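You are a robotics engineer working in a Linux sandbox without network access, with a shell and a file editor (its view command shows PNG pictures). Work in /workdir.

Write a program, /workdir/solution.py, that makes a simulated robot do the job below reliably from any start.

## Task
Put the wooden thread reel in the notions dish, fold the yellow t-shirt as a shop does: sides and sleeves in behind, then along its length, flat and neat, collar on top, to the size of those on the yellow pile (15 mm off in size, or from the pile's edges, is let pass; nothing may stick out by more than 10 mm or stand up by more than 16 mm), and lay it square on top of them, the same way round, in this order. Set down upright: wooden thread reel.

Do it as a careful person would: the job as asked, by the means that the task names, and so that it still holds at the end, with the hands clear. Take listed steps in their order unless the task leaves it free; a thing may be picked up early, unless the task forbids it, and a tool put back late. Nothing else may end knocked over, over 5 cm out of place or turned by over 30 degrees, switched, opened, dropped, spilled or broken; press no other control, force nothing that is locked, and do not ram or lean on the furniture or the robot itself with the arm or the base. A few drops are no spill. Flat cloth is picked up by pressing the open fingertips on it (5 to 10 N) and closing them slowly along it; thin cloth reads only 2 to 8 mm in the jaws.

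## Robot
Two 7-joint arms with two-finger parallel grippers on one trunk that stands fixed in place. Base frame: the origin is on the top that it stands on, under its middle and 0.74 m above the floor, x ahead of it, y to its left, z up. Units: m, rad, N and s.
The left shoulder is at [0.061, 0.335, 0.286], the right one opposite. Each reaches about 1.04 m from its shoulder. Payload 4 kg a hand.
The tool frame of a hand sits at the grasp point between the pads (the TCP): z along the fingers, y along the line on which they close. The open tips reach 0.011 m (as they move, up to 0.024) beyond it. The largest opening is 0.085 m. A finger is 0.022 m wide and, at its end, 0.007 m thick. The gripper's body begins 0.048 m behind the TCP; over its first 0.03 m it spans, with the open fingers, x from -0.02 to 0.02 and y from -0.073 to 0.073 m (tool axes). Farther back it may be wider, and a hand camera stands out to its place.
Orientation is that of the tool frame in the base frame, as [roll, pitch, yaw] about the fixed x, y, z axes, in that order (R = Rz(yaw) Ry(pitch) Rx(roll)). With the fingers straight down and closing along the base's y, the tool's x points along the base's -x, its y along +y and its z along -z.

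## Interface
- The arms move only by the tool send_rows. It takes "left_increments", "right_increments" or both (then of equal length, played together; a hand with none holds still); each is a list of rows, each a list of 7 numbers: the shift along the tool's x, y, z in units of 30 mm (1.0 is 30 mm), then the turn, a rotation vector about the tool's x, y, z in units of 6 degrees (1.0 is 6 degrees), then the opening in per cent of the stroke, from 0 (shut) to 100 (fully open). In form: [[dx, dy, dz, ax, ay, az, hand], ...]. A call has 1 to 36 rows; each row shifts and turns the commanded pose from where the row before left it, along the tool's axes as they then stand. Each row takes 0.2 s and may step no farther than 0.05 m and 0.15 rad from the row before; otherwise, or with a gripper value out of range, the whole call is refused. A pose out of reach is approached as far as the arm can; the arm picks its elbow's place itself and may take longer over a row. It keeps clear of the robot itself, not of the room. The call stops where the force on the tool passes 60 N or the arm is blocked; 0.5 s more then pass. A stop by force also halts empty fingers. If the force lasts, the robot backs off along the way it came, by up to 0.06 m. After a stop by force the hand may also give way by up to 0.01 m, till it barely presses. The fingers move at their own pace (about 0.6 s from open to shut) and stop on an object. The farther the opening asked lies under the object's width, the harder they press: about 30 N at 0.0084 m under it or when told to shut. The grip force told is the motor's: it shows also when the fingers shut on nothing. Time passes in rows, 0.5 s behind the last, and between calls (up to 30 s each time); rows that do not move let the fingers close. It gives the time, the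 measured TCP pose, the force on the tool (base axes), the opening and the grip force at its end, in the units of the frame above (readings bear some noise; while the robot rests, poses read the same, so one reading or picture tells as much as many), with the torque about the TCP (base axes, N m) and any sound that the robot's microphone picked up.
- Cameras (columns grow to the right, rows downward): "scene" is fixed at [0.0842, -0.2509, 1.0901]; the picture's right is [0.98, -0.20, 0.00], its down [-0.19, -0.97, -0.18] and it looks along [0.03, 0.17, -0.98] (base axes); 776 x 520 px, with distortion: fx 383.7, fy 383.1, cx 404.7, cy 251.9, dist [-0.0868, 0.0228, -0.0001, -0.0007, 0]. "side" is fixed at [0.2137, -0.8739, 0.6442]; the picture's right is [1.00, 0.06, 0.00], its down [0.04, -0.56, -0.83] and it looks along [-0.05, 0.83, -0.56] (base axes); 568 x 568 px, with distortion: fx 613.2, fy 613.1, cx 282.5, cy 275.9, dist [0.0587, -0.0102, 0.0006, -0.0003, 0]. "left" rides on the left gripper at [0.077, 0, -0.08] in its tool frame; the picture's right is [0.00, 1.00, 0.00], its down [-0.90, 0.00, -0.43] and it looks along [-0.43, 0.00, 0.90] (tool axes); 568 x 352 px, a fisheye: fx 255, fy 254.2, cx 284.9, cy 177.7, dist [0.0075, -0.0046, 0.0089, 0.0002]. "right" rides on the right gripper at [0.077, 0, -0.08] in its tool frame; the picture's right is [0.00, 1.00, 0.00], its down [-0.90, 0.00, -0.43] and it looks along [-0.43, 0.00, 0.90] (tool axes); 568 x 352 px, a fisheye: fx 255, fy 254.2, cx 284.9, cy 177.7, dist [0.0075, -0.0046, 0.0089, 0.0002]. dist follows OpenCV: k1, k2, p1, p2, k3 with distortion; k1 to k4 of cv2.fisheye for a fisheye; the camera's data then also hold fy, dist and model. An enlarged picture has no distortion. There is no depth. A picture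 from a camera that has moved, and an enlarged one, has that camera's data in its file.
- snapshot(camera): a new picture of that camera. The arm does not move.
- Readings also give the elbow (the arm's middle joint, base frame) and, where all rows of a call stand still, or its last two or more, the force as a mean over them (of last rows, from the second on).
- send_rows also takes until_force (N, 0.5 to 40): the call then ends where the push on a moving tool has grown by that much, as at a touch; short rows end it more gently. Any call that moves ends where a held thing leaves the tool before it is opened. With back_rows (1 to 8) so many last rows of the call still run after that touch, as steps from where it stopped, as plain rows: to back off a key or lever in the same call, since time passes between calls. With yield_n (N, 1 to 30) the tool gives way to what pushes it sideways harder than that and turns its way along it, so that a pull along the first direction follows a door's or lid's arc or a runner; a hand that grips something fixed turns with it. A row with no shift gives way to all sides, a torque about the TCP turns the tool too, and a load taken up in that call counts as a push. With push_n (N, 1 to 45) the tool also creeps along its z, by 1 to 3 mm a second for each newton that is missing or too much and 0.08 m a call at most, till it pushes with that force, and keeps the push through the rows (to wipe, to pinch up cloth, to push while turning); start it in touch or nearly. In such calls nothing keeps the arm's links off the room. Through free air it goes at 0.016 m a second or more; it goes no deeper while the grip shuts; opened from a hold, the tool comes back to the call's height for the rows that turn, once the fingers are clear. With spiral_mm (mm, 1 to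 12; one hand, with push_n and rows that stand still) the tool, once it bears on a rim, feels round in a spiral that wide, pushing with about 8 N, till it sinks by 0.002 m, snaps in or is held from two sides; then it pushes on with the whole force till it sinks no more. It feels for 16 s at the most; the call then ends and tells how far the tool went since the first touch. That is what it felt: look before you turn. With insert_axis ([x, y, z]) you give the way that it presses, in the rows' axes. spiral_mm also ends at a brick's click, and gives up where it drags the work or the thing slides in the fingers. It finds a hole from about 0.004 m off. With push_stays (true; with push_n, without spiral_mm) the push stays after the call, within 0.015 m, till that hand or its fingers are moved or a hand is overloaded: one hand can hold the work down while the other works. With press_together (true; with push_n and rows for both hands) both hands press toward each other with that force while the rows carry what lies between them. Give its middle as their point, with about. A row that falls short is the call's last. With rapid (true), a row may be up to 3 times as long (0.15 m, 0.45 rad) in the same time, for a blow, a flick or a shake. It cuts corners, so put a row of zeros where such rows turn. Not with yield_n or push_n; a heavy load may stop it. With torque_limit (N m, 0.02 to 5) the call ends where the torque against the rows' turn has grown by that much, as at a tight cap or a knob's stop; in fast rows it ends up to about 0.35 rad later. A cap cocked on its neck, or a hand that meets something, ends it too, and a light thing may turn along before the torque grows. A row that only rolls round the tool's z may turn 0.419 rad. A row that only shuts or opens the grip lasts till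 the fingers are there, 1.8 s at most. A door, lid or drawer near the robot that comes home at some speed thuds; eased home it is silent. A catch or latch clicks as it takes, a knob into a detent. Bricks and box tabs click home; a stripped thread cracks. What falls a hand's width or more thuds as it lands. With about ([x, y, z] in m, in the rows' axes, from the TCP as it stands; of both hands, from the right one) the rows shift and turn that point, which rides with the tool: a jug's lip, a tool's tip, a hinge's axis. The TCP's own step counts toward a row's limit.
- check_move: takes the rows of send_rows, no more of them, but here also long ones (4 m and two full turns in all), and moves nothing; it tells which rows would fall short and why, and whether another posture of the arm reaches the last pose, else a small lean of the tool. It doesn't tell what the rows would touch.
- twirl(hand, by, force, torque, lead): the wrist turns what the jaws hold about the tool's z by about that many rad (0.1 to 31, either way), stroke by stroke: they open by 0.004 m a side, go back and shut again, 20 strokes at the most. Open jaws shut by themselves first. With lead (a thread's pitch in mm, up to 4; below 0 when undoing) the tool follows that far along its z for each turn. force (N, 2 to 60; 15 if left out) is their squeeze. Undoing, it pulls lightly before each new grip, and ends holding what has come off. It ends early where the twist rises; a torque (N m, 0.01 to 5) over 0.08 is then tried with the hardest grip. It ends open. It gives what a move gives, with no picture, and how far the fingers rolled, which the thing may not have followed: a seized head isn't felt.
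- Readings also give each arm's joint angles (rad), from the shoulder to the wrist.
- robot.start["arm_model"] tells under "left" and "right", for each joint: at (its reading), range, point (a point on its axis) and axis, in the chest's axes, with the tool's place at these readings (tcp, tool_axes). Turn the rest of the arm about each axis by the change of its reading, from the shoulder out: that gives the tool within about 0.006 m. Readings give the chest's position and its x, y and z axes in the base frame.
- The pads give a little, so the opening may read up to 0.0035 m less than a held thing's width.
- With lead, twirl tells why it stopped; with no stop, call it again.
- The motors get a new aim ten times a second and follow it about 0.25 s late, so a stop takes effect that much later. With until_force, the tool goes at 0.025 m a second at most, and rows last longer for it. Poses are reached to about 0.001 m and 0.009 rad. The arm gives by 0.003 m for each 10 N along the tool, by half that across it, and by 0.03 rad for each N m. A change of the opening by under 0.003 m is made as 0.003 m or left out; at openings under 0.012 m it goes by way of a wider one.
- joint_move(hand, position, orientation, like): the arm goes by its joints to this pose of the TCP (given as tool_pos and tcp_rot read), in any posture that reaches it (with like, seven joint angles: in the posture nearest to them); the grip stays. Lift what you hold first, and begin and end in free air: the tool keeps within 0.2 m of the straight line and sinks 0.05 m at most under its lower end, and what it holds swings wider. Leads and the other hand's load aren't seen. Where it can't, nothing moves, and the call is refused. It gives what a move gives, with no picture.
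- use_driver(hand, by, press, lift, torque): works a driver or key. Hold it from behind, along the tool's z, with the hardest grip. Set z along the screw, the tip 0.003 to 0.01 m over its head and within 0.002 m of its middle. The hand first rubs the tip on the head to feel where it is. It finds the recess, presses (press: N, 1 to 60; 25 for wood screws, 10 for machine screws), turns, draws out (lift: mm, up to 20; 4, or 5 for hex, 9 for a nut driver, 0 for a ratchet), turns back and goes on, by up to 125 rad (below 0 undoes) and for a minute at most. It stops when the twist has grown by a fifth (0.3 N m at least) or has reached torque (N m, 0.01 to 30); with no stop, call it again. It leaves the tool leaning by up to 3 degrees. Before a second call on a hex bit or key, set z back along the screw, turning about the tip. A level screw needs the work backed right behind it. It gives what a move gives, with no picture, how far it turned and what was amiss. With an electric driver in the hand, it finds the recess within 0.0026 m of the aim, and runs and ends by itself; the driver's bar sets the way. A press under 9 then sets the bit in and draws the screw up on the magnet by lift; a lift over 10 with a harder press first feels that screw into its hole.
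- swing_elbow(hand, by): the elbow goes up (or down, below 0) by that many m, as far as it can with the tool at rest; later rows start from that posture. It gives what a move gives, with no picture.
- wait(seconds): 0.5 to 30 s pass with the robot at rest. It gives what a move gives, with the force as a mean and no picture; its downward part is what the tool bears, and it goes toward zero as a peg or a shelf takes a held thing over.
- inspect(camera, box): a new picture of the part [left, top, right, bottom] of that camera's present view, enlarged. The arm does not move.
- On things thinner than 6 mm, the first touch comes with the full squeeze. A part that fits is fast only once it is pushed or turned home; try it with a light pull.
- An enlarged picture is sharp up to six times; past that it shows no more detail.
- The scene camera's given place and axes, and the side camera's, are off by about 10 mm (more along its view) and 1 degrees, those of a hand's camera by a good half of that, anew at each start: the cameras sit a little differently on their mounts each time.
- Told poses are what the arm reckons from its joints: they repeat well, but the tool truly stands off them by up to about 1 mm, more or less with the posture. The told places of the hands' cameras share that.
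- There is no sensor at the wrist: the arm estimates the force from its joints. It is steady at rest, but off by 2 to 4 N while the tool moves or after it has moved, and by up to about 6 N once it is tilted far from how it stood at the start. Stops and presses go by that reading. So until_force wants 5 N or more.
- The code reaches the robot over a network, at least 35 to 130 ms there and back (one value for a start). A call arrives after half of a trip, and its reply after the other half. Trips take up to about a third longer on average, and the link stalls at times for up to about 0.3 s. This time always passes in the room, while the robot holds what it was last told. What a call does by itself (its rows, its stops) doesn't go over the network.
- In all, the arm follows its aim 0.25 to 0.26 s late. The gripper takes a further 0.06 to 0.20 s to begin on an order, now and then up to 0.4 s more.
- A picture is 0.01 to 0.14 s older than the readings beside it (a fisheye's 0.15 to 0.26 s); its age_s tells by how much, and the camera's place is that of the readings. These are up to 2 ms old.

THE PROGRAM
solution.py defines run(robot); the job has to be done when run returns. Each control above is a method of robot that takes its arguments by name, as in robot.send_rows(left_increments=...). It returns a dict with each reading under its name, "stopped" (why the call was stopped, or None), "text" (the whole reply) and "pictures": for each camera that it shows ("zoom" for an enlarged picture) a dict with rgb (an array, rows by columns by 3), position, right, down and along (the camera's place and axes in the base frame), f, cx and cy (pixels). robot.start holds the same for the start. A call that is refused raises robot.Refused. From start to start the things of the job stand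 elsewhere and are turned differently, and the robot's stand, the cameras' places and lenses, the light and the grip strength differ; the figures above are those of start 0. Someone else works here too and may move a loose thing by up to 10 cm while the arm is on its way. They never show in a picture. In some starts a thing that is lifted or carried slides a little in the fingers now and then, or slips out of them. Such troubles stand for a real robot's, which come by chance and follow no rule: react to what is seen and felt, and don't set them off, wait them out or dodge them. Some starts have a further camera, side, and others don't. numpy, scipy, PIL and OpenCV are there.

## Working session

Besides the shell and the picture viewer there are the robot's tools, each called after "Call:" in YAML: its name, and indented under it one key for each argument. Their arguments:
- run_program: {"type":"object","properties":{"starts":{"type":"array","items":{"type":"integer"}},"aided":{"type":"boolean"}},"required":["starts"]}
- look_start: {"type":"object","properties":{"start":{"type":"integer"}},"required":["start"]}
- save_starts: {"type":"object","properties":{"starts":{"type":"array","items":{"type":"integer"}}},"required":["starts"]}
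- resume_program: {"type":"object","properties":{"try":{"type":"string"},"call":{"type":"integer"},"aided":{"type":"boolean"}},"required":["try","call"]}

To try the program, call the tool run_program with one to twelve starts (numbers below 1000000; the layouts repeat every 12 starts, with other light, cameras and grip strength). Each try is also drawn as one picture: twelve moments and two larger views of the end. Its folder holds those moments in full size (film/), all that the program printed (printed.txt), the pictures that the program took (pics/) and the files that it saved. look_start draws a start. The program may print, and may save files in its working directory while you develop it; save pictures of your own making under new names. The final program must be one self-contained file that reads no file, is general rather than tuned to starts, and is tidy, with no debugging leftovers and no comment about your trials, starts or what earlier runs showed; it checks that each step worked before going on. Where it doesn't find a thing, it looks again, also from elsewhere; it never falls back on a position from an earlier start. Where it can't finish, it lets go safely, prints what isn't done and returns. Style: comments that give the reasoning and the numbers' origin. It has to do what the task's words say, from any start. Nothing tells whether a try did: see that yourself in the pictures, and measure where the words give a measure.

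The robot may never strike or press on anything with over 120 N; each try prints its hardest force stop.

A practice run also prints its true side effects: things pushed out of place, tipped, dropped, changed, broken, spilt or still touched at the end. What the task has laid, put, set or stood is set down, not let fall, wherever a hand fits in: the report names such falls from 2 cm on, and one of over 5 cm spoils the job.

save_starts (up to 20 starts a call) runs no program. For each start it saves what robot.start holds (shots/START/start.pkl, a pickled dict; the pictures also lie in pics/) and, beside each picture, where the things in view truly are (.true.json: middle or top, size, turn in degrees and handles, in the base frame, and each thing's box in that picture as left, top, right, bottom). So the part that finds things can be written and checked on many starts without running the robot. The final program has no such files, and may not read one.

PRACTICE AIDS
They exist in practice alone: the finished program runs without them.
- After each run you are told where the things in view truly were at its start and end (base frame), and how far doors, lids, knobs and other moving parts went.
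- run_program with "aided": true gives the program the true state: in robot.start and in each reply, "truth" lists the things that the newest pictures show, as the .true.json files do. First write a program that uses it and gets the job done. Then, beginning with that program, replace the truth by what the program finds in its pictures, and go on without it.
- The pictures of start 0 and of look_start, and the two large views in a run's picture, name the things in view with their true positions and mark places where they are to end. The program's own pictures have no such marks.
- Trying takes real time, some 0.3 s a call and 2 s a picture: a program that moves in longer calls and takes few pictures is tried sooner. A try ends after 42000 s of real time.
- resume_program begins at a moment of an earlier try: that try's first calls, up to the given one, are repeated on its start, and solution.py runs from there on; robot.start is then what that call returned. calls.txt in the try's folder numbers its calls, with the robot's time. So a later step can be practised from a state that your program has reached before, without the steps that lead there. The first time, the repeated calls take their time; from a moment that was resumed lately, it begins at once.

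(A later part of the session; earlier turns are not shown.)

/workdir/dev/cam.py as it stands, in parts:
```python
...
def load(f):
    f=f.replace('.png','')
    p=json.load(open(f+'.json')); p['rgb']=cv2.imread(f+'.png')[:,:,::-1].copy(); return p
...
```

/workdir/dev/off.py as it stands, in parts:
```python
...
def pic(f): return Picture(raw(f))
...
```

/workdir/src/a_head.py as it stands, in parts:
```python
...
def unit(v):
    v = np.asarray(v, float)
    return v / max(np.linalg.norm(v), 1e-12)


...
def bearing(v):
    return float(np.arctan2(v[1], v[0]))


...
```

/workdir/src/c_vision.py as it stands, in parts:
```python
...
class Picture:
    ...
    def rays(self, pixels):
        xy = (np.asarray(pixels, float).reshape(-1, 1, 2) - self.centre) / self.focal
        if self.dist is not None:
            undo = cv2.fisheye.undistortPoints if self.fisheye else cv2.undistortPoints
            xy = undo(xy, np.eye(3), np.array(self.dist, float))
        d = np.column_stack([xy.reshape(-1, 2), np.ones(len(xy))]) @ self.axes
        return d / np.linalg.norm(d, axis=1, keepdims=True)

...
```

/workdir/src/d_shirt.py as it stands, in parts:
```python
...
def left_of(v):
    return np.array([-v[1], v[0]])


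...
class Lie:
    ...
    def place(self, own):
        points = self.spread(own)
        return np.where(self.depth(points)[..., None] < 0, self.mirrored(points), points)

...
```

```bash
cd /workdir; python3 - <<'E'
import cv2,numpy as np
rows=[]
for s in (1,4,11):
    a=cv2.imread(f'runs/022_start{s}/end0.jpg'); b=cv2.imread(f'runs/022_start{s}/end1.jpg')
    a=cv2.resize(a,(540,540),interpolation=cv2.INTER_CUBIC); b=cv2.resize(b,(540,335))
    rows.append(np.vstack([a,b]))
cv2.imwrite('pics/a.png',np.hstack(rows))
E
for s in 1 2 4 7 11; do echo == $s; grep '^flaps\|^strip\|^collar\|^packet\|STEP [ME]' runs/022_start$s/log.txt | sed 's/np.float64//g' | cut -c1-120; done
```

```text
== 1
flaps [(0.03160062694115082), (0.09018611761026088)]
strip 0.3753334429469104 [0.184, 0.18, 0.162]
collar [ 0.295 -0.151] [ 0.305      -0.03514782]
packet 0.19481209740929076 [0.186, 0.184]
== 2
flaps [(0.0405723960349004), (0.09645787590997701)]
strip 0.38620369843797026 [0.176, 0.172, 0.165]
collar [ 0.2995 -0.151 ] [ 0.305      -0.02378995]
packet 0.20028569611541702 [0.181, 0.174]
STEP END stopped in row 21 (left hand): the arm was blocked (upper arm on something outside); the commanded pose is now 
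== 4
STEP MISHAP the cloth is no longer in the fingers
flaps [(0.04492111991557629), (0.09020576176759615)]
strip 0.3874865531690669 [0.177, 0.169, 0.16]
collar [ 0.288 -0.147] [ 0.305     -0.0145346]
packet 0.2058220955002823 [0.182, 0.172]
== 7
STEP MISHAP stopped in row 17 (right hand): the held thing left the tool; the commanded pose is now the measured one
STEP MISHAP stopped in row 16 (right hand): the held thing left the tool; the commanded pose is now the measured one
flaps [(0.04841179228686515), (0.09562154260302516)]
strip 0.3847529128339704 [0.193, 0.183, 0.166]
collar [ 0.2995 -0.163 ] [ 0.305      -0.03257962]
packet 0.2111026364702791 [0.193, 0.186]
STEP END stopped in row 7 (left hand): the held thing left the tool; the commanded pose is now the measured one
== 11
flaps [(0.03801628667227461), (0.09527491951552028)]
strip 0.3826990109010896 [0.189, 0.183, 0.17]
collar [ 0.2935 -0.232 ] [ 0.305      -0.10499706]
packet 0.20083945691208627 [0.185, 0.185]
```

View /workdir/pics/a.png

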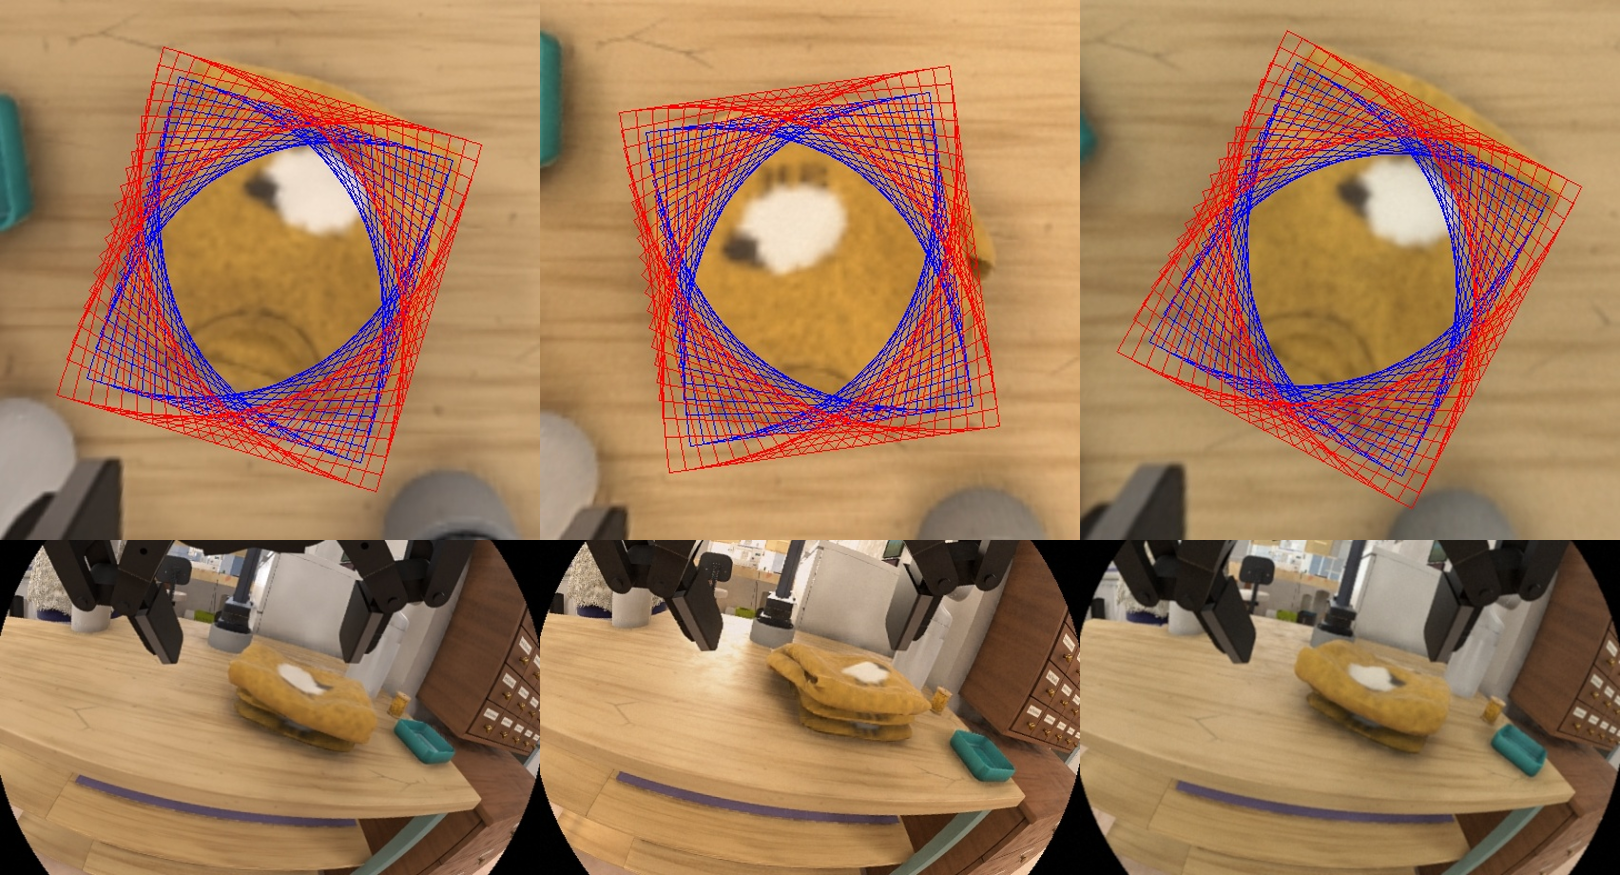

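```bash
cd /workdir; cat > dev/rows2.py <<'E'
# rows2.py TRY starts [width] [only looks]: debug views of some starts
import sys,glob,cv2,numpy as np
w=int(sys.argv[3]) if len(sys.argv)>3 else 200
rows=[]
for s in sys.argv[2].split(','):
    r=f'/workdir/runs/{sys.argv[1]}_start{s}'; row=[]
    for f in sorted(glob.glob(r+'/d*.jpg')):
        im=cv2.imread(f); H,W=im.shape[:2]; im=cv2.resize(im[int(H*.08):int(H*.82),int(W*.25):int(W*.97)],(w,int(w*.66)),interpolation=cv2.INTER_AREA)
        cv2.putText(im,s+':'+f.split('/')[-1][1:3],(2,11),0,0.4,(0,0,0),1); row.append(im)
    n=1700//w
    rows+=[row[i:i+n] for i in range(0,len(row),n)]
n=max(map(len,rows)); cv2.imwrite('/workdir/pics/a.png',np.vstack([np.hstack(r+[np.zeros_like(r[0])]*(n-len(r))) for r in rows]))
E
python3 dev/rows2.py 022 6,7,9 210; for s in 6 7 9; do echo == $s; grep '^lie\|^span\|STEP M' runs/022_start$s/log.txt | sed 's/np.float64//g' | awk '{ if ($1=="lie") printf "A%.3f m%.2f ", $2, substr($4,3,5); else if ($1=="span") printf "s%.2f | ", $2; else printf "[%s] ", substr($0,13,60)}'; echo; done
```

```text
== 6
A0.027 m0.00 A0.034 m0.00 s0.30 | A0.035 m0.00 [a hand did not get to its place] A0.035 m0.00 s0.35 | A0.046 m0.00 s0.38 | A0.046 m0.00 s0.42 | A0.053 m0.73 s0.35 | A0.045 m0.00 s0.37 | A0.059 m0.85 s0.43 | A0.082 m0.96 s0.38 | A0.054 m0.80 s0.41 | A0.054 m0.82 s0.41 | A0.060 m0.81 s0.41 | A0.057 m0.75 s0.40 | 
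== 7
A0.028 m0.00 A0.037 m0.00 s0.35 | A0.087 m0.84 s0.41 | A0.085 m0.93 s0.41 | A0.086 m0.93 [stopped in row 17 (right hand): the held thing left the tool] A0.062 m0.79 s0.42 | A0.062 m0.87 s0.38 | A0.064 m0.89 s0.41 | A0.066 m0.93 s0.38 | A0.064 m0.91 s0.39 | A0.064 m0.86 [stopped in row 16 (right hand): the held thing left the tool] A0.049 m0.00 s0.40 | A0.089 m0.95 A0.094 m0.96 
== 9
A0.028 m0.00 A0.038 m0.00 s0.35 | A0.085 m0.84 s0.40 | A0.066 m0.91 s0.42 | A0.058 m0.81 s0.45 | A0.071 m0.91 [stopped in row 5 (right hand): the held thing left the tool;] A0.041 m0.00 s0.39 | A0.083 m0.90 A0.083 m0.87 A0.071 m0.92 A0.081 m0.88 A0.069 m0.91 s0.38 | A0.060 m0.84 [stopped in row 7 (right hand): the held thing left the tool;] A0.038 m0.00 s0.48 | 
```

View /workdir/pics/a.png

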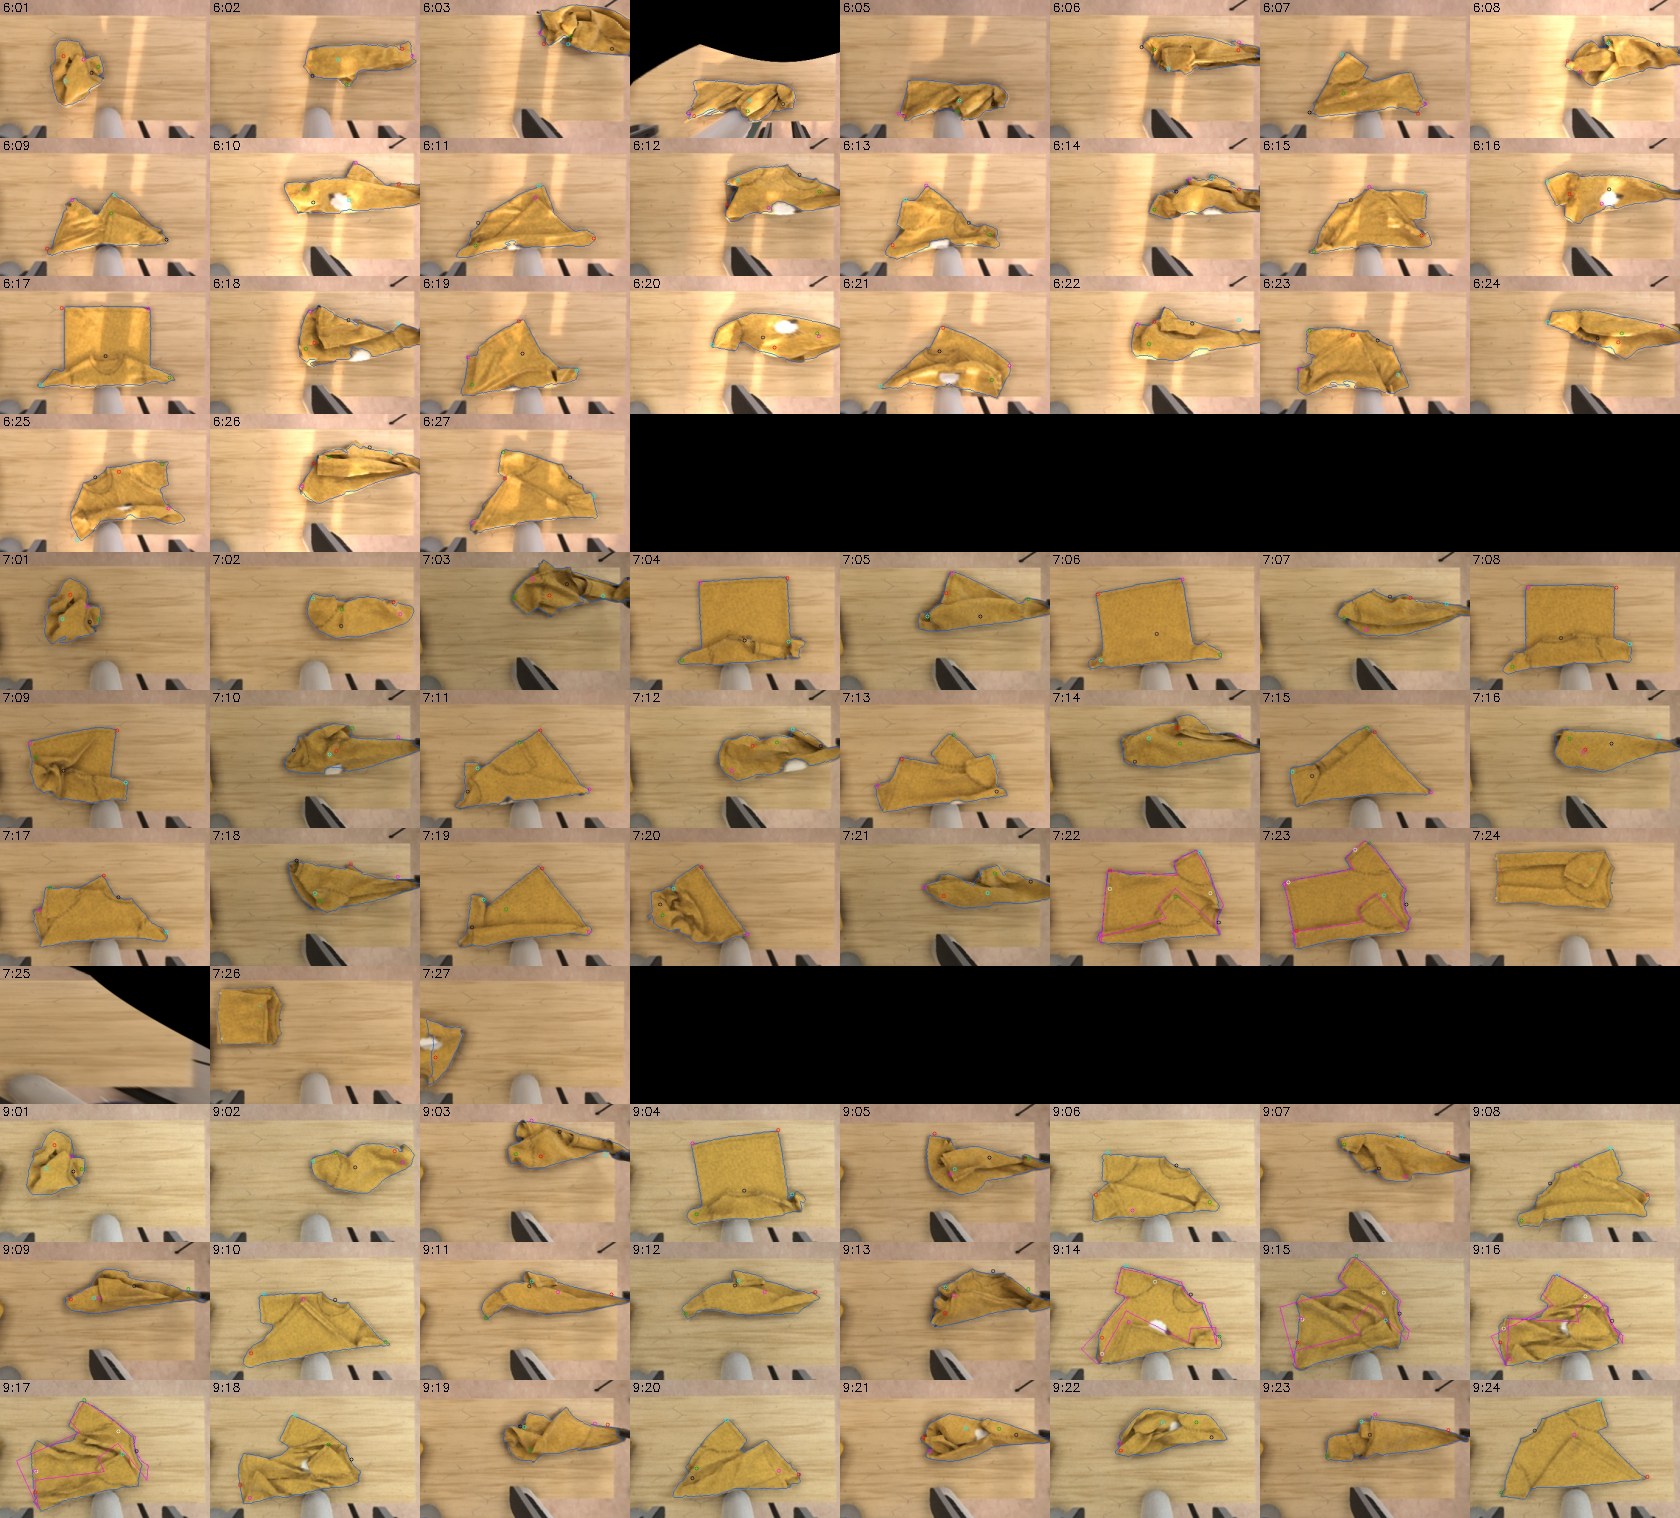

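```bash
cd /workdir
echo == 2; grep -v '^    T ' runs/022_start2/log.txt | sed -n '/STEP length/,$p' | grep -B0 -A40 'STEP pile' | cut -c1-190 | head -34; echo == 0; grep -v '^    T ' runs/022_start0/log.txt | tail -14 | cut -c1-190
```

```text
== 2
STEP pile
[164.2 r2046] go 13 rows {} arrived=True 
    L [0.4, 0.12, 0.283] F[0.9, 1.1, 3.2] gap 85.3 gf 0.1 q[0.66, 0.24, 0.14, 1.66, -0.04, 1.24, -0.51]
    R [0.3, -0.31, 0.363] F[0.0, 1.2, -0.9] gap 84.8 gf 0.1 q[0.15, -0.18, 0.06, 1.83, 0.0, 1.48, -0.09]
packet 0.20028569611541702 [0.181, 0.174]
[167.7 r2049] go 8 rows {} arrived=True 
    L [0.42, -0.032, 0.162] F[0.7, 0.2, 3.3] gap 38.0 gf 0.0 q[0.77, 0.71, 0.1, 1.33, -0.19, 1.27, -0.61]
    R [0.192, -0.052, 0.183] F[-0.6, -0.2, 1.6] gap 37.5 gf 0.0 q[0.78, 0.18, -0.6, 2.17, 0.4, 0.82, -1.65]
[169.7 r2060] go 7 rows {} arrived=True 
    L [0.369, -0.02, 0.029] F[0.4, 0.0, 15.5] gap 39.5 gf 2.1 q[0.78, 0.81, 0.06, 1.65, -0.28, 0.83, -0.62]
    R [0.22, -0.031, 0.028] F[1.3, -1.1, 12.8] gap 38.5 gf 1.7 q[1.12, 0.6, -0.17, 2.3, 1.03, 0.32, -2.14]
[171.9 r2100] go 6 rows {} arrived=True 
    L [0.369, -0.016, 0.032] F[-0.2, 0.4, 17.3] gap 6.5 gf 19.5 q[0.79, 0.8, 0.08, 1.66, -0.27, 0.84, -0.65]
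    R [0.22, -0.031, 0.03] F[1.5, -3.0, 10.6] gap 8.5 gf 7.2 q[1.1, 0.6, -0.2, 2.3, 1.06, 0.34, -2.18]
[174.4 r2135] go 9 rows {} arrived=True 
    L [0.374, -0.082, 0.28] F[2.3, -0.2, 3.1] gap 5.5 gf 17.7 q[0.87, 0.61, 0.16, 1.13, -0.29, 1.55, -1.01]
    R [0.229, -0.126, 0.283] F[0.5, 0.6, -0.5] gap 4.5 gf 26.7 q[0.76, -0.21, -0.24, 2.14, 0.13, 1.02, -0.77]
[179.4 r2191] go 21 rows {} arrived=False stopped in row 21 (left hand): the arm was blocked (upper arm on something outside); the commanded pose is now the measured one
    >> the left upper arm leant on something, up to 73 N
    >> hardest press of base, trunk or arm so far: 71 N
    >> stops so far: 1
    >> stopped in row 21 (left hand): the arm was blocked (upper arm on something outside); the commanded pose is now the measured one
    L [0.137, 0.172, 0.276] F[1.5, 0.0, 2.5] gap 4.7 gf 16.6 q[0.75, -0.22, 0.38, 2.28, -0.39, 1.31, -2.08]
    R [0.173, 0.026, 0.277] F[-2.7, 0.9, -1.4] gap 4.0 gf 26.6 q[0.66, 0.33, -0.29, 1.71, -0.4, 1.33, 1.02]
STEP END stopped in row 21 (left hand): the arm was blocked (upper arm on something outside); the commanded pose is now the measured one
[182.1 r2230] go 8 rows {} arrived=False stopped in row 8 (left hand): the arm was blocked (hand on the other arm); the commanded pose is now the measured one
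    >> the left upper arm leant on something, up to 8 N
    >> hardest press of base, trunk or arm so far: 71 N
    >> stops so far: 2
    >> stopped in row 8 (left hand): the arm was blocked (hand on the other arm); the commanded pose is now the measured one
    L [0.139, -0.07, 0.066] F[1.2, 1.8, 4.6] gap 4.7 gf 17.3 q[0.97, 0.61, -0.02, 2.22, -1.3, 0.53, -1.68]
    R [0.174, -0.136, 0.07] F[0.9, -1.5, -1.3] gap 4.0 gf 26.5 q[0.23, 0.62, -0.27, 2.32, -0.47, 0.67, 1.74]
[183.0 r2248] go 2 rows {} arrived=True 
    >> hardest press of base, trunk or arm so far: 71 N
== 0
    >> stops so far: 1
    R [0.164, -0.276, 0.108] F[15.4, -21.3, 2.5] gap 64.4 gf 0.1 q[0.37, 0.3, -0.18, 2.48, 0.09, 0.75, -0.12]
STEP MISHAP a hand did not get to its place
[102.3 r1622] go 9 rows {} arrived=False 
    >> left hand out of reach, approached as far as the arm can: row 1 (row 1: the arm would meet the other arm; short by 0.004 m and 0.0 rad)
    >> right hand out of reach, approached as far as the arm can: row 1 (row 1: the arm would meet the other arm; short by 0.005 m and 0.122 rad)
    >> stops so far: 1
    L [0.126, -0.18, 0.092] F[-15.4, 17.7, -3.9] gap 67.5 gf 0.0 q[1.47, 0.68, 0.02, 1.62, 0.03, 0.79, -1.48]
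    R [0.163, -0.276, 0.109] F[13.2, -19.1, 4.9] gap 47.3 gf 0.2 q[0.35, 0.3, -0.19, 2.48, 0.08, 0.76, -0.12]
[104.0 r1624] go 29 rows {} arrived=False 
    >> right hand out of reach, approached as far as the arm can: row 2 (row 2: the arm would meet the other arm; short by 0.002 m and 0.122 rad)
    >> stops so far: 1
    L [0.121, -0.174, 0.096] F[-20.7, 20.9, -4.8] gap 50.8 gf 0.8 q[1.48, 0.67, 0.02, 1.63, 0.03, 0.8, -1.48]
    R [0.164, -0.273, 0.112] F[19.5, -21.8, 6.5] gap 50.4 gf 0.4 q[0.61, 0.28, 0.06, 2.47, 0.02, 0.78, 0.02]
```

```bash
cd /workdir; for s in 7 9; do echo == $s; grep -v '^    T \|>>' runs/022_start$s/log.txt | grep -B4 -A2 'rows.*held thing left' | cut -c1-150; done; for s in 1 4 6 11 2 7 9; do echo -n "$s: "; grep -A2 'go 6 rows' runs/022_start$s/log.txt | grep -o 'gap [0-9.]*' | awk '$2<12{printf "%s ",$2}'; echo; done
```

```text
== 7
[168.3 r2244] go 23 rows {} arrived=True 
    R [0.08, -0.1, 0.023] F[-1.9, 1.1, 1.4] gap 45.5 gf 0.1 q[1.43, 0.56, -0.12, 2.48, 0.48, 0.21, -0.12]
[170.1 r2257] go 6 rows {} arrived=True 
    R [0.081, -0.101, 0.025] F[-3.0, 0.0, 2.9] gap 1.5 gf 24.6 q[1.42, 0.55, -0.13, 2.48, 0.48, 0.22, -0.11]
[173.8 r2297] go 27 rows {} arrived=False stopped in row 17 (right hand): the held thing left the tool; the commanded pose is now the measured one
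    R [0.206, -0.122, 0.362] F[-1.0, 0.7, -0.4] gap 0.0 gf 18.2 q[0.75, -0.12, -0.2, 1.79, 0.0, 1.49, -0.08]
STEP MISHAP stopped in row 17 (right hand): the held thing left the tool; the commanded pose is now the measured one
--
[405.3 r4028] go 23 rows {} arrived=True 
    R [0.088, -0.119, 0.023] F[-0.5, 0.7, 2.3] gap 45.5 gf 0.9 q[1.27, 0.59, -0.31, 2.48, 0.75, 0.32, -0.41]
[407.0 r4042] go 6 rows {} arrived=True 
    R [0.089, -0.118, 0.025] F[-0.5, -1.7, 6.9] gap 1.5 gf 4.5 q[1.27, 0.58, -0.31, 2.48, 0.75, 0.31, -0.41]
[410.7 r4067] go 25 rows {} arrived=False stopped in row 16 (right hand): the held thing left the tool; the commanded pose is now the measured one
    R [0.216, -0.131, 0.373] F[-1.0, 2.9, -1.1] gap 0.0 gf 0.1 q[0.43, -0.12, -0.44, 1.75, -0.01, 1.53, -0.06]
STEP MISHAP stopped in row 16 (right hand): the held thing left the tool; the commanded pose is now the measured one
--
    R [0.225, -0.117, 0.282] F[-0.2, 1.7, -1.2] gap 5.3 gf 24.4 q[0.83, -0.18, -0.24, 2.13, 0.16, 1.02, -0.9]
[540.0 r4707] go 21 rows {} arrived=True 
    L [0.102, 0.17, 0.275] F[-0.9, 1.5, 1.6] gap 0.9 gf 13.3 q[0.7, -0.2, 0.27, 2.3, -0.43, 1.36, -1.98]
    R [0.121, 0.01, 0.274] F[0.0, 2.3, -1.4] gap 4.4 gf 25.1 q[0.74, 0.22, -0.2, 1.9, -0.52, 1.24, 0.97]
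[541.7 r4724] go 11 rows {} arrived=False stopped in row 7 (left hand): the held thing left the tool; the commanded pose is now the measured one
    L [0.229, 0.187, 0.162] F[-1.6, 0.1, 2.7] gap 0.0 gf 6.6 q[0.61, 0.04, 0.34, 2.44, -0.45, 0.76, -1.62]
    R [0.248, 0.026, 0.161] F[0.1, -1.6, -0.7] gap 4.4 gf 24.6 q[0.79, 0.37, -0.09, 1.98, -0.38, 0.76, 1.09]
== 9
[239.0 r2751] go 17 rows {} arrived=True 
    L [0.246, -0.201, 0.024] F[-2.0, 0.5, 5.2] gap 45.1 gf 1.1 q[1.06, 0.94, -0.31, 1.4, 0.32, 0.86, -0.21]
[240.8 r2766] go 6 rows {} arrived=True 
    L [0.247, -0.201, 0.027] F[-0.7, 0.7, 8.3] gap 6.0 gf 5.4 q[1.07, 0.92, -0.3, 1.41, 0.33, 0.85, -0.22]
[242.3 r2779] go 16 rows {} arrived=False stopped in row 5 (right hand): the held thing left the tool; the commanded pose is now the measured one
    L [0.295, -0.178, 0.098] F[-0.1, -1.2, 0.4] gap 4.0 gf 41.1 q[0.94, 0.83, -0.37, 1.35, 0.31, 1.02, -0.02]
    R [0.337, -0.581, 0.141] F[-0.6, 0.7, -0.8] gap 0.0 gf 0.0 q[-0.32, 0.41, 0.56, 2.01, -0.3, 0.81, 0.58]
--
[449.0 r4118] go 17 rows {} arrived=True 
    L [0.274, -0.261, 0.022] F[-1.6, 0.3, 3.8] gap 45.1 gf 0.1 q[1.07, 1.07, -0.35, 1.09, 0.36, 1.04, -0.01]
[450.8 r4136] go 6 rows {} arrived=True 
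    L [0.274, -0.261, 0.024] F[-1.2, 0.3, 2.1] gap 3.2 gf 41.1 q[1.07, 1.07, -0.35, 1.08, 0.36, 1.04, -0.01]
[452.9 r4155] go 16 rows {} arrived=False stopped in row 7 (right hand): the held thing left the tool; the commanded pose is now the measured one
    L [0.33, -0.217, 0.135] F[-1.4, 0.9, 0.3] gap 3.2 gf 40.6 q[0.93, 0.9, -0.4, 1.08, 0.33, 1.22, 0.18]
    R [0.35, -0.556, 0.168] F[0.3, 0.2, -0.2] gap 0.0 gf 0.5 q[-0.04, 0.39, 0.82, 2.0, -0.36, 0.9, 0.35]
1: 6.1 3.5 3.5 2.9 7.2 4.1 4.9 6.4 3.5 4.1 3.5 2.3 2.3 2.3 2.0 8.1 8.4 
4: 5.9 5.9 7.6 4.3 4.9 2.4 4.9 4.1 5.1 4.1 4.1 4.1 4.1 2.4 2.4 2.4 2.7 6.5 7.6 
6: 6.7 5.1 3.5 3.5 4.9 4.3 4.1 4.1 5.9 3.5 8.4 6.5 4.1 3.2 4.1 3.5 6.7 4.3 3.5 4.3 4.9 5.1 5.1 3.5 4.1 
11: 6.5 4.4 2.3 4.4 6.8 5.2 4.7 2.3 2.3 8.1 3.1 7.3 6.8 
2: 5.5 4.5 3.2 4.7 3.5 4.7 5.5 2.5 2.7 6.5 3.5 6.5 8.5 
7: 4.0 4.4 5.5 4.8 4.8 3.5 6.4 1.5 3.5 4.8 3.3 5.3 3.3 4.0 4.4 4.0 3.5 4.8 1.5 2.9 4.0 4.4 4.0 2.4 2.0 2.0 2.0 2.0 7.3 
9: 4.0 6.7 6.0 5.6 4.3 3.2 4.8 3.2 3.6 1.6 6.0 4.3 6.5 2.4 5.3 3.6 3.6 2.4 4.3 4.0 4.0 3.2 6.5 1.2 3.2 1.6 3.2 
```

```bash
cd /workdir; python3 dev/rows2.py 022 0,1,4,2,11 210; python3 - <<'E'
import cv2,numpy as np,glob,json
ims=[cv2.resize(cv2.imread(f),(600,402)) for f in [f'shots/2/pics/000_scene.png']+sorted(glob.glob('runs/022_start2/film/*'))[-3:-1]]
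cv2.imwrite('pics/b.png',np.hstack(ims))
print(sorted(glob.glob('runs/022_start2/film/*'))[-4:])
for s in range(12):
    print(s,[ (c,np.round(json.load(open(f))['position'],2).tolist()) for c in ('scene','side') for f in glob.glob(f'shots/{s}/pics/000_{c}.json')])
E
grep -v '^    T ' runs/022_start7/log.txt | sed -n '/STEP pile/,$p' | grep -o '^    [LR].*gf [0-9.]*' | cut -c5-90 | sed -n 5,14p
```

```text
['runs/022_start2/film/08_131s.png', 'runs/022_start2/film/09_152s.png', 'runs/022_start2/film/10_179s.png', 'runs/022_start2/film/11_189s.png']
0 [('scene', [0.08, -0.25, 1.09]), ('side', [0.21, -0.87, 0.64])]
1 [('scene', [0.01, -0.09, 1.07]), ('side', [0.98, 0.13, 0.7])]
2 [('scene', [-0.1, -0.25, 1.45]), ('side', [0.75, -0.71, 0.68])]
3 [('scene', [0.12, -0.2, 1.11]), ('side', [0.44, -0.98, 1.57])]
4 [('scene', [-0.01, -0.0, 1.12]), ('side', [0.9, 0.06, 0.8])]
5 [('scene', [0.02, -0.02, 1.11]), ('side', [-0.1, -1.1, 1.47])]
6 [('scene', [0.14, 0.02, 1.12]), ('side', [1.32, -0.27, 1.43])]
7 [('scene', [0.03, -0.23, 1.09]), ('side', [0.97, 0.73, 0.83])]
8 [('scene', [0.1, -0.26, 1.13]), ('side', [0.65, -0.92, 1.1])]
9 [('scene', [0.4, -0.25, 1.12]), ('side', [1.18, 0.5, 0.92])]
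10 [('scene', [-0.08, -0.03, 1.01]), ('side', [0.91, -0.06, 1.17])]
11 [('scene', [-0.09, 0.07, 1.07]), ('side', [1.1, -0.36, 1.06])]
R [0.193, -0.04, 0.185] F[0.9, 1.4, -2.4] gap 38.1 gf 0.0
L [0.385, -0.017, 0.029] F[-2.9, 0.1, 11.3] gap 39.6 gf 2.0
R [0.224, -0.022, 0.029] F[0.0, -2.6, 15.7] gap 39.2 gf 2.8
L [0.387, -0.016, 0.031] F[-2.6, -0.6, 11.8] gap 2.0 gf 15.1
R [0.223, -0.02, 0.031] F[-1.2, -2.3, 15.4] gap 7.3 gf 15.0
L [0.384, -0.079, 0.279] F[-1.7, 0.0, 1.0] gap 1.5 gf 15.8
R [0.225, -0.117, 0.282] F[-0.2, 1.7, -1.2] gap 5.3 gf 24.4
L [0.102, 0.17, 0.275] F[-0.9, 1.5, 1.6] gap 0.9 gf 13.3
R [0.121, 0.01, 0.274] F[0.0, 2.3, -1.4] gap 4.4 gf 25.1
L [0.229, 0.187, 0.162] F[-1.6, 0.1, 2.7] gap 0.0 gf 6.6
```

View /workdir/pics/a.png

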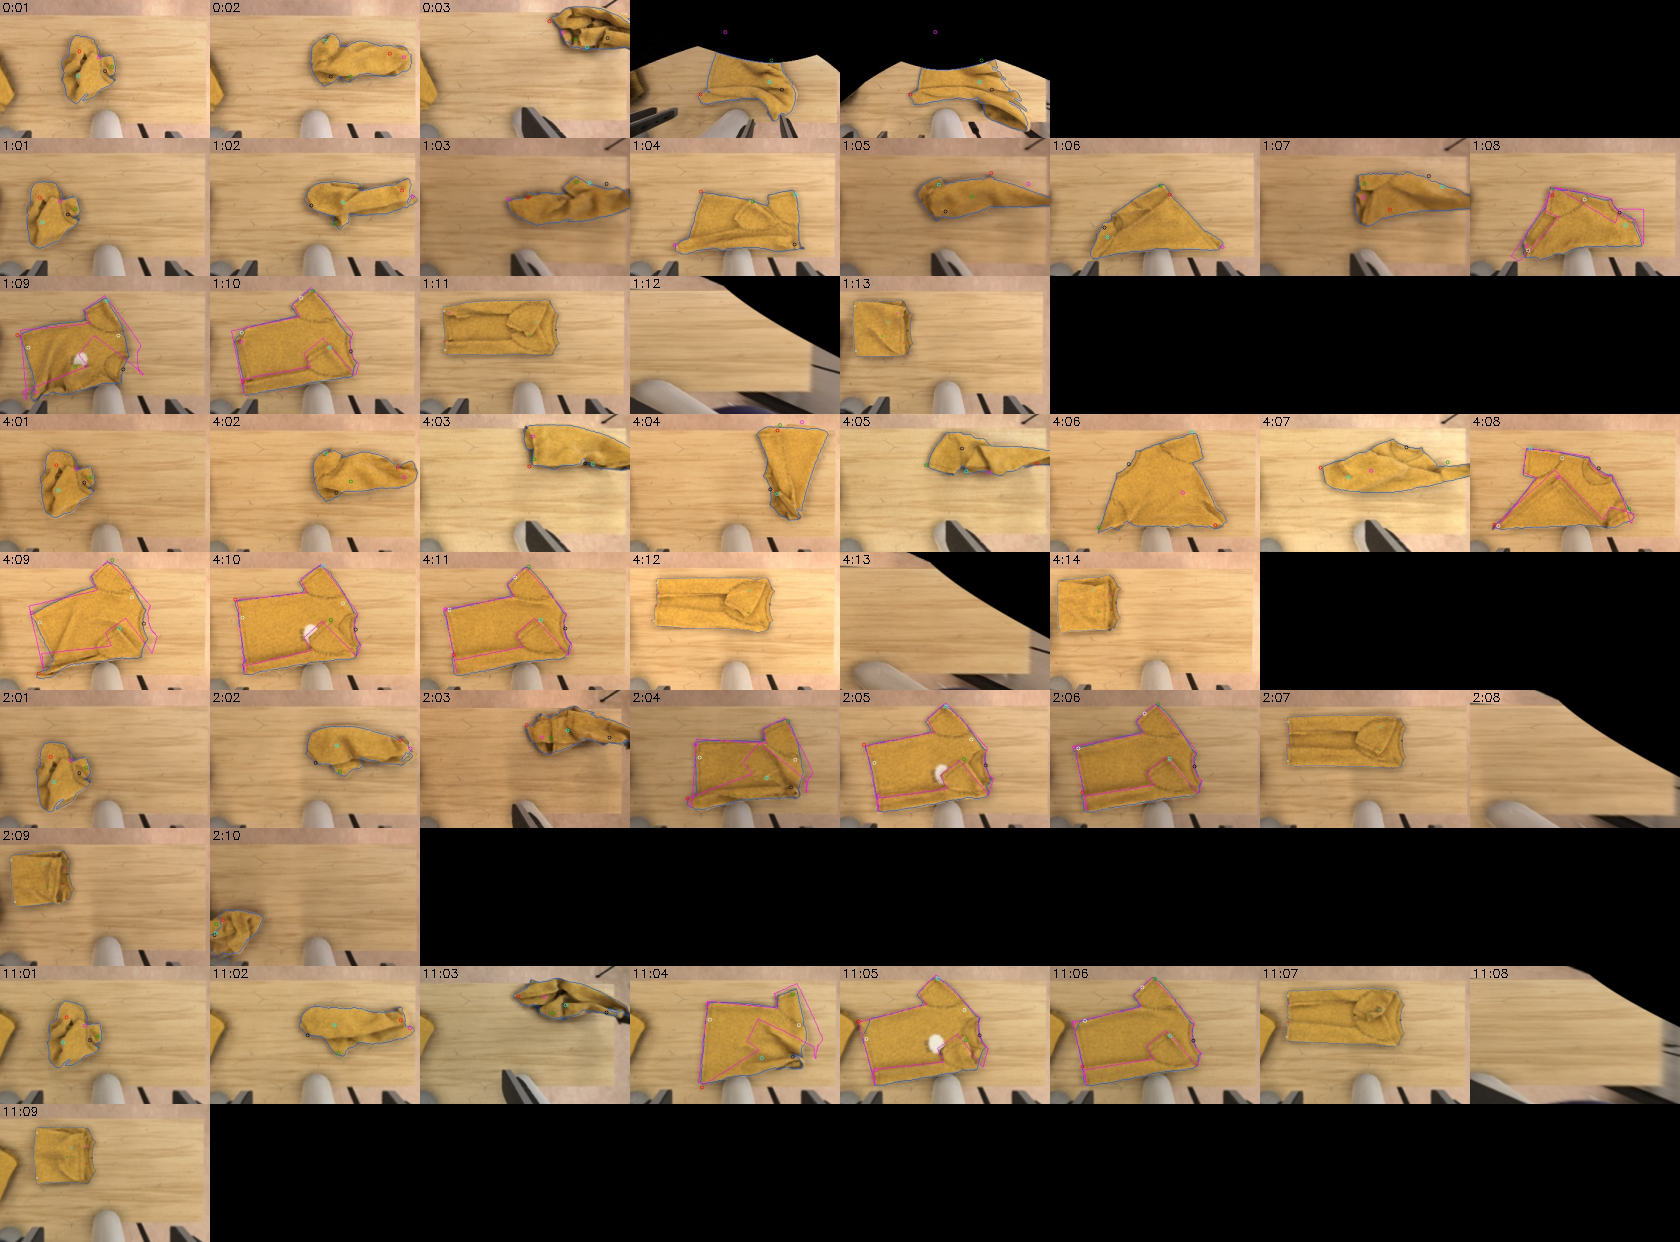

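View /workdir/pics/b.png

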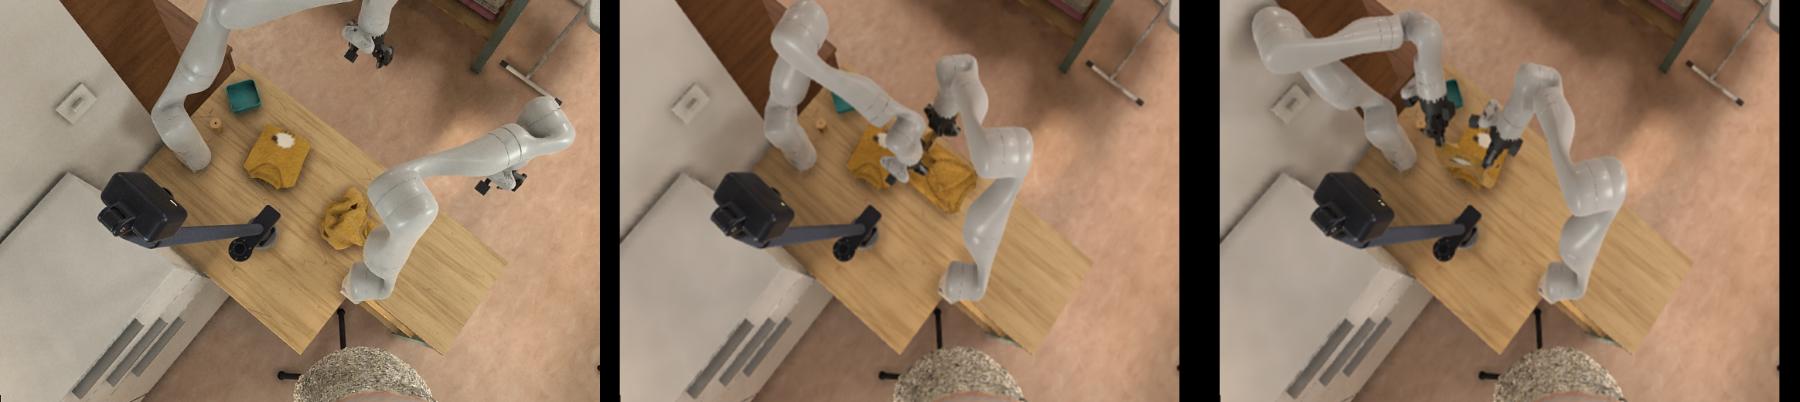

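```bash
cd /workdir; cat dev/off.py dev/cam.py | head -60; python3 - <<'E'
import cv2,numpy as np
a=cv2.imread('shots/2/pics/000_scene.png')[:330,:400]; b=cv2.imread('shots/9/pics/000_scene.png'); c=cv2.imread('shots/1/pics/000_side.png')
h=440
cv2.imwrite('pics/b.png',np.hstack([cv2.resize(i,None,fx=h/i.shape[0],fy=h/i.shape[0]) for i in (a,b,c)])); print(a.shape,b.shape,c.shape)
E
```

```text
"""Offline access to the library parts."""
import glob,json,sys,os
exec(''.join(open(f).read() for f in sorted(glob.glob('/workdir/src/[a-y]_*.py'))+['/workdir/src/z_log.py']))
def raw(f):
    f=f.replace('.png',''); p=json.load(open(f+'.json')); p['rgb']=cv2.imread(f+'.png')[:,:,::-1].copy(); return p
def pic(f): return Picture(raw(f))
def pics(run,cam='*'): return sorted(f for f in glob.glob(f'/workdir/runs/{run}/pics/*_{cam}.png') if '/000_' not in f)
def grid(plan,im,step=0.05):
    im=np.ascontiguousarray(im[::-1,::-1]); H,W=im.shape[:2]
    for x in np.arange(np.ceil(plan.x.min()/step),plan.x.max()/step)*step:
        for y in np.arange(np.ceil(plan.y.min()/step),plan.y.max()/step)*step:
            c,r=plan.pixel([x,y]); cv2.drawMarker(im,(int(round(W-1-c)),int(round(H-1-r))),(0,0,255),0,5,1)
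            if abs(y-np.ceil(plan.y.min()/step)*step)<1e-6: cv2.putText(im,f'{x:.2f}',(W-32,int(H-1-r)),0,0.35,(0,0,255),1)
            if abs(x-np.ceil(plan.x.min()/step)*step)<1e-6: cv2.putText(im,f'{y:.2f}',(int(W-1-c)-15,H-3),0,0.35,(0,0,255),1)
    return im
def save(name,ims,cols=3):
    h=max(i.shape[0] for i in ims); w=max(i.shape[1] for i in ims)
    ims=[cv2.copyMakeBorder(np.ascontiguousarray(i),0,h-i.shape[0],0,w-i.shape[1],0) for i in ims]
    ims+=[np.zeros_like(ims[0])]*(-len(ims)%cols)
    cv2.imwrite('/workdir/pics/'+name,np.vstack([np.hstack(ims[i:i+cols]) for i in range(0,len(ims),cols)])[:,:,::-1])
import numpy as np, cv2, json
def load(f):
    f=f.replace('.png','')
    p=json.load(open(f+'.json')); p['rgb']=cv2.imread(f+'.png')[:,:,::-1].copy(); return p
def project(pic, P):
    P=np.asarray(P,float); A=np.array([pic['right'],pic['down'],pic['along']],float)
    c=(P-np.array(pic['position']))@A.T
    z=np.maximum(c[...,2],1e-6); x,y=c[...,0]/z,c[...,1]/z
    d=pic.get('dist')
    if d is not None:
        r2=x*x+y*y
        if pic['model']=='fisheye':
            r=np.sqrt(r2)+1e-12; t=np.arctan(r); t2=t*t
            s=t*(1+t2*(d[0]+t2*(d[1]+t2*(d[2]+t2*d[3]))))/r; x,y=x*s,y*s
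        else:
            s=1+r2*(d[0]+r2*(d[1]+r2*d[4]))
            x,y=x*s+2*d[2]*x*y+d[3]*(r2+2*x*x), y*s+d[2]*(r2+2*y*y)+2*d[3]*x*y
    return np.stack([pic['f']*x+pic['cx'],pic.get('fy',pic['f'])*y+pic['cy']],-1)
def top(pic,x0=-0.25,x1=0.5,y0=-0.75,y1=0.65,res=0.002,z=0.0,grid=True):
    """picture up = +x, picture left = +y"""
    xs=np.arange(x1,x0,-res); ys=np.arange(y1,y0,-res)
    X,Y=np.meshgrid(xs,ys,indexing='ij'); uv=project(pic,np.stack([X,Y,np.full_like(X,z)],-1)).astype(np.float32)
    im=cv2.remap(pic['rgb'],uv[...,0],uv[...,1],cv2.INTER_CUBIC)[:,:,::-1].copy()
    if grid:
        for x in np.arange(np.ceil(x0*10),x1*10)/10:
            for y in np.arange(np.ceil(y0*10),y1*10)/10:
                c=(int(round((y1-y)/res)),int(round((x1-x)/res))); cv2.drawMarker(im,c,(255,0,0),0,7,1)
            cv2.putText(im,f'{x:.1f}',(2,int((x1-x)/res)),0,0.35,(255,0,0),1)
        for y in np.arange(np.ceil(y0*10),y1*10)/10: cv2.putText(im,f'{y:.1f}',(int((y1-y)/res)-10,im.shape[0]-4),0,0.35,(255,0,0),1)
    return im
(330, 400, 3) (520, 776, 3) (568, 568, 3)
```

View /workdir/pics/b.png

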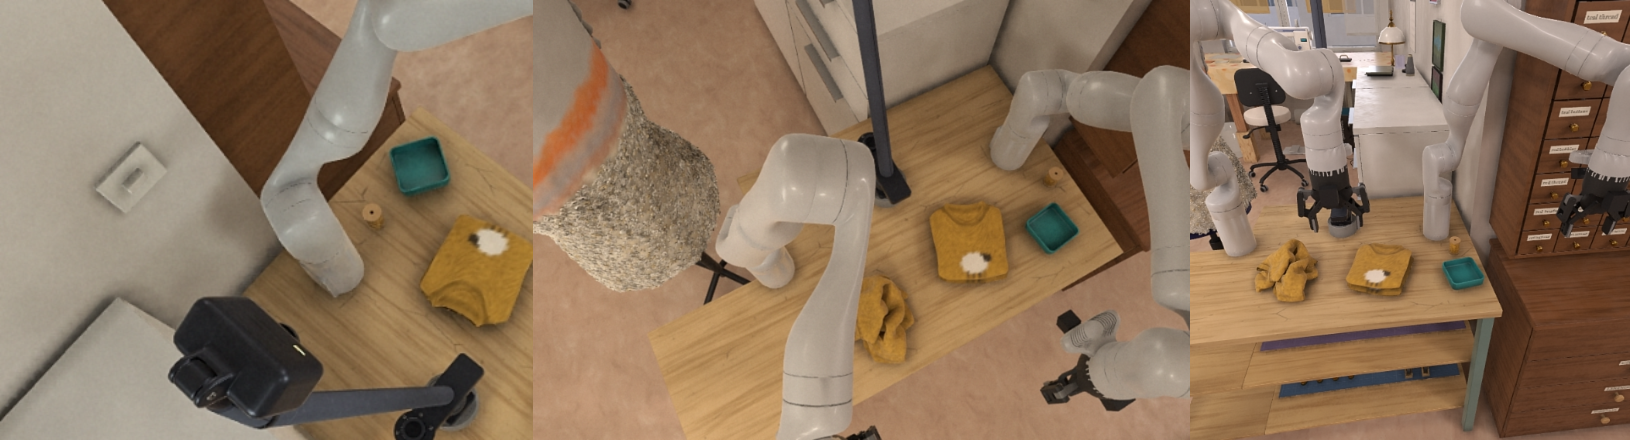

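```bash
cd /workdir; python3 - <<'E'
exec(open('dev/off.py').read())
A=[];b=[]
for s,px in ((2,[(56,0),(199,154)]),(9,[(705,0),(632,89)])):
    p=pic(f'shots/{s}/pics/000_scene')
    for d in p.rays(px):
        n=left_of(unit(d[:2])); A.append(n); b.append(n@p.place[:2]); print(s,p.place,np.degrees(bearing(d)))
print(np.linalg.lstsq(np.array(A),np.array(b),rcond=None)[0])
import re
# elbow extremes in run 022
for r in sorted(glob.glob('runs/022*')):
    out=[]
    for c,side in (('L',1),('R',-1)):
        q=np.array([eval(l[l.index(' q[')+2:]) for l in open(r+'/log.txt') if l.startswith(f'    {c} [')])
        az=-side*q[:,0]; e=np.column_stack([0.06+0.421*np.sin(q[:,1])*np.cos(az),side*0.335+0.421*np.sin(q[:,1])*np.sin(az)])
        k=np.where(e[:,0]<0.07)[0]; 
        if len(k): i=k[(side*e[k,1]).argmax()]; out.append((c,e[i].round(3).tolist(),e[:,0].min().round(3)))
    print(r,out)
E
```

```text
2 [-0.0952 -0.2541  1.4488] 80.49134896325091
2 [-0.0952 -0.2541  1.4488] 79.07919585116812
9 [ 0.3964 -0.2467  1.1243] 117.5107886486827
9 [ 0.3964 -0.2467  1.1243] 119.49545571093444
[0.02853837 0.42977122]
runs/022_start0 [('R', [-0.011, -0.344], np.float64(-0.011))]
runs/022_start1 [('L', [0.068, 0.331], np.float64(0.068)), ('R', [-0.0, -0.41], np.float64(-0.015))]
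runs/022_start11 [('R', [-0.064, -0.436], np.float64(-0.064))]
runs/022_start2 [('L', [-0.007, 0.398], np.float64(-0.007)), ('R', [-0.004, -0.395], np.float64(-0.015))]
runs/022_start4 [('L', [0.009, 0.353], np.float64(0.009)), ('R', [0.01, -0.386], np.float64(-0.015))]
runs/022_start6 [('R', [-0.01, -0.387], np.float64(-0.015))]
runs/022_start7 [('L', [-0.024, 0.397], np.float64(-0.024)), ('R', [0.009, -0.391], np.float64(-0.015))]
runs/022_start9 [('R', [-0.006, -0.415], np.float64(-0.015))]
```

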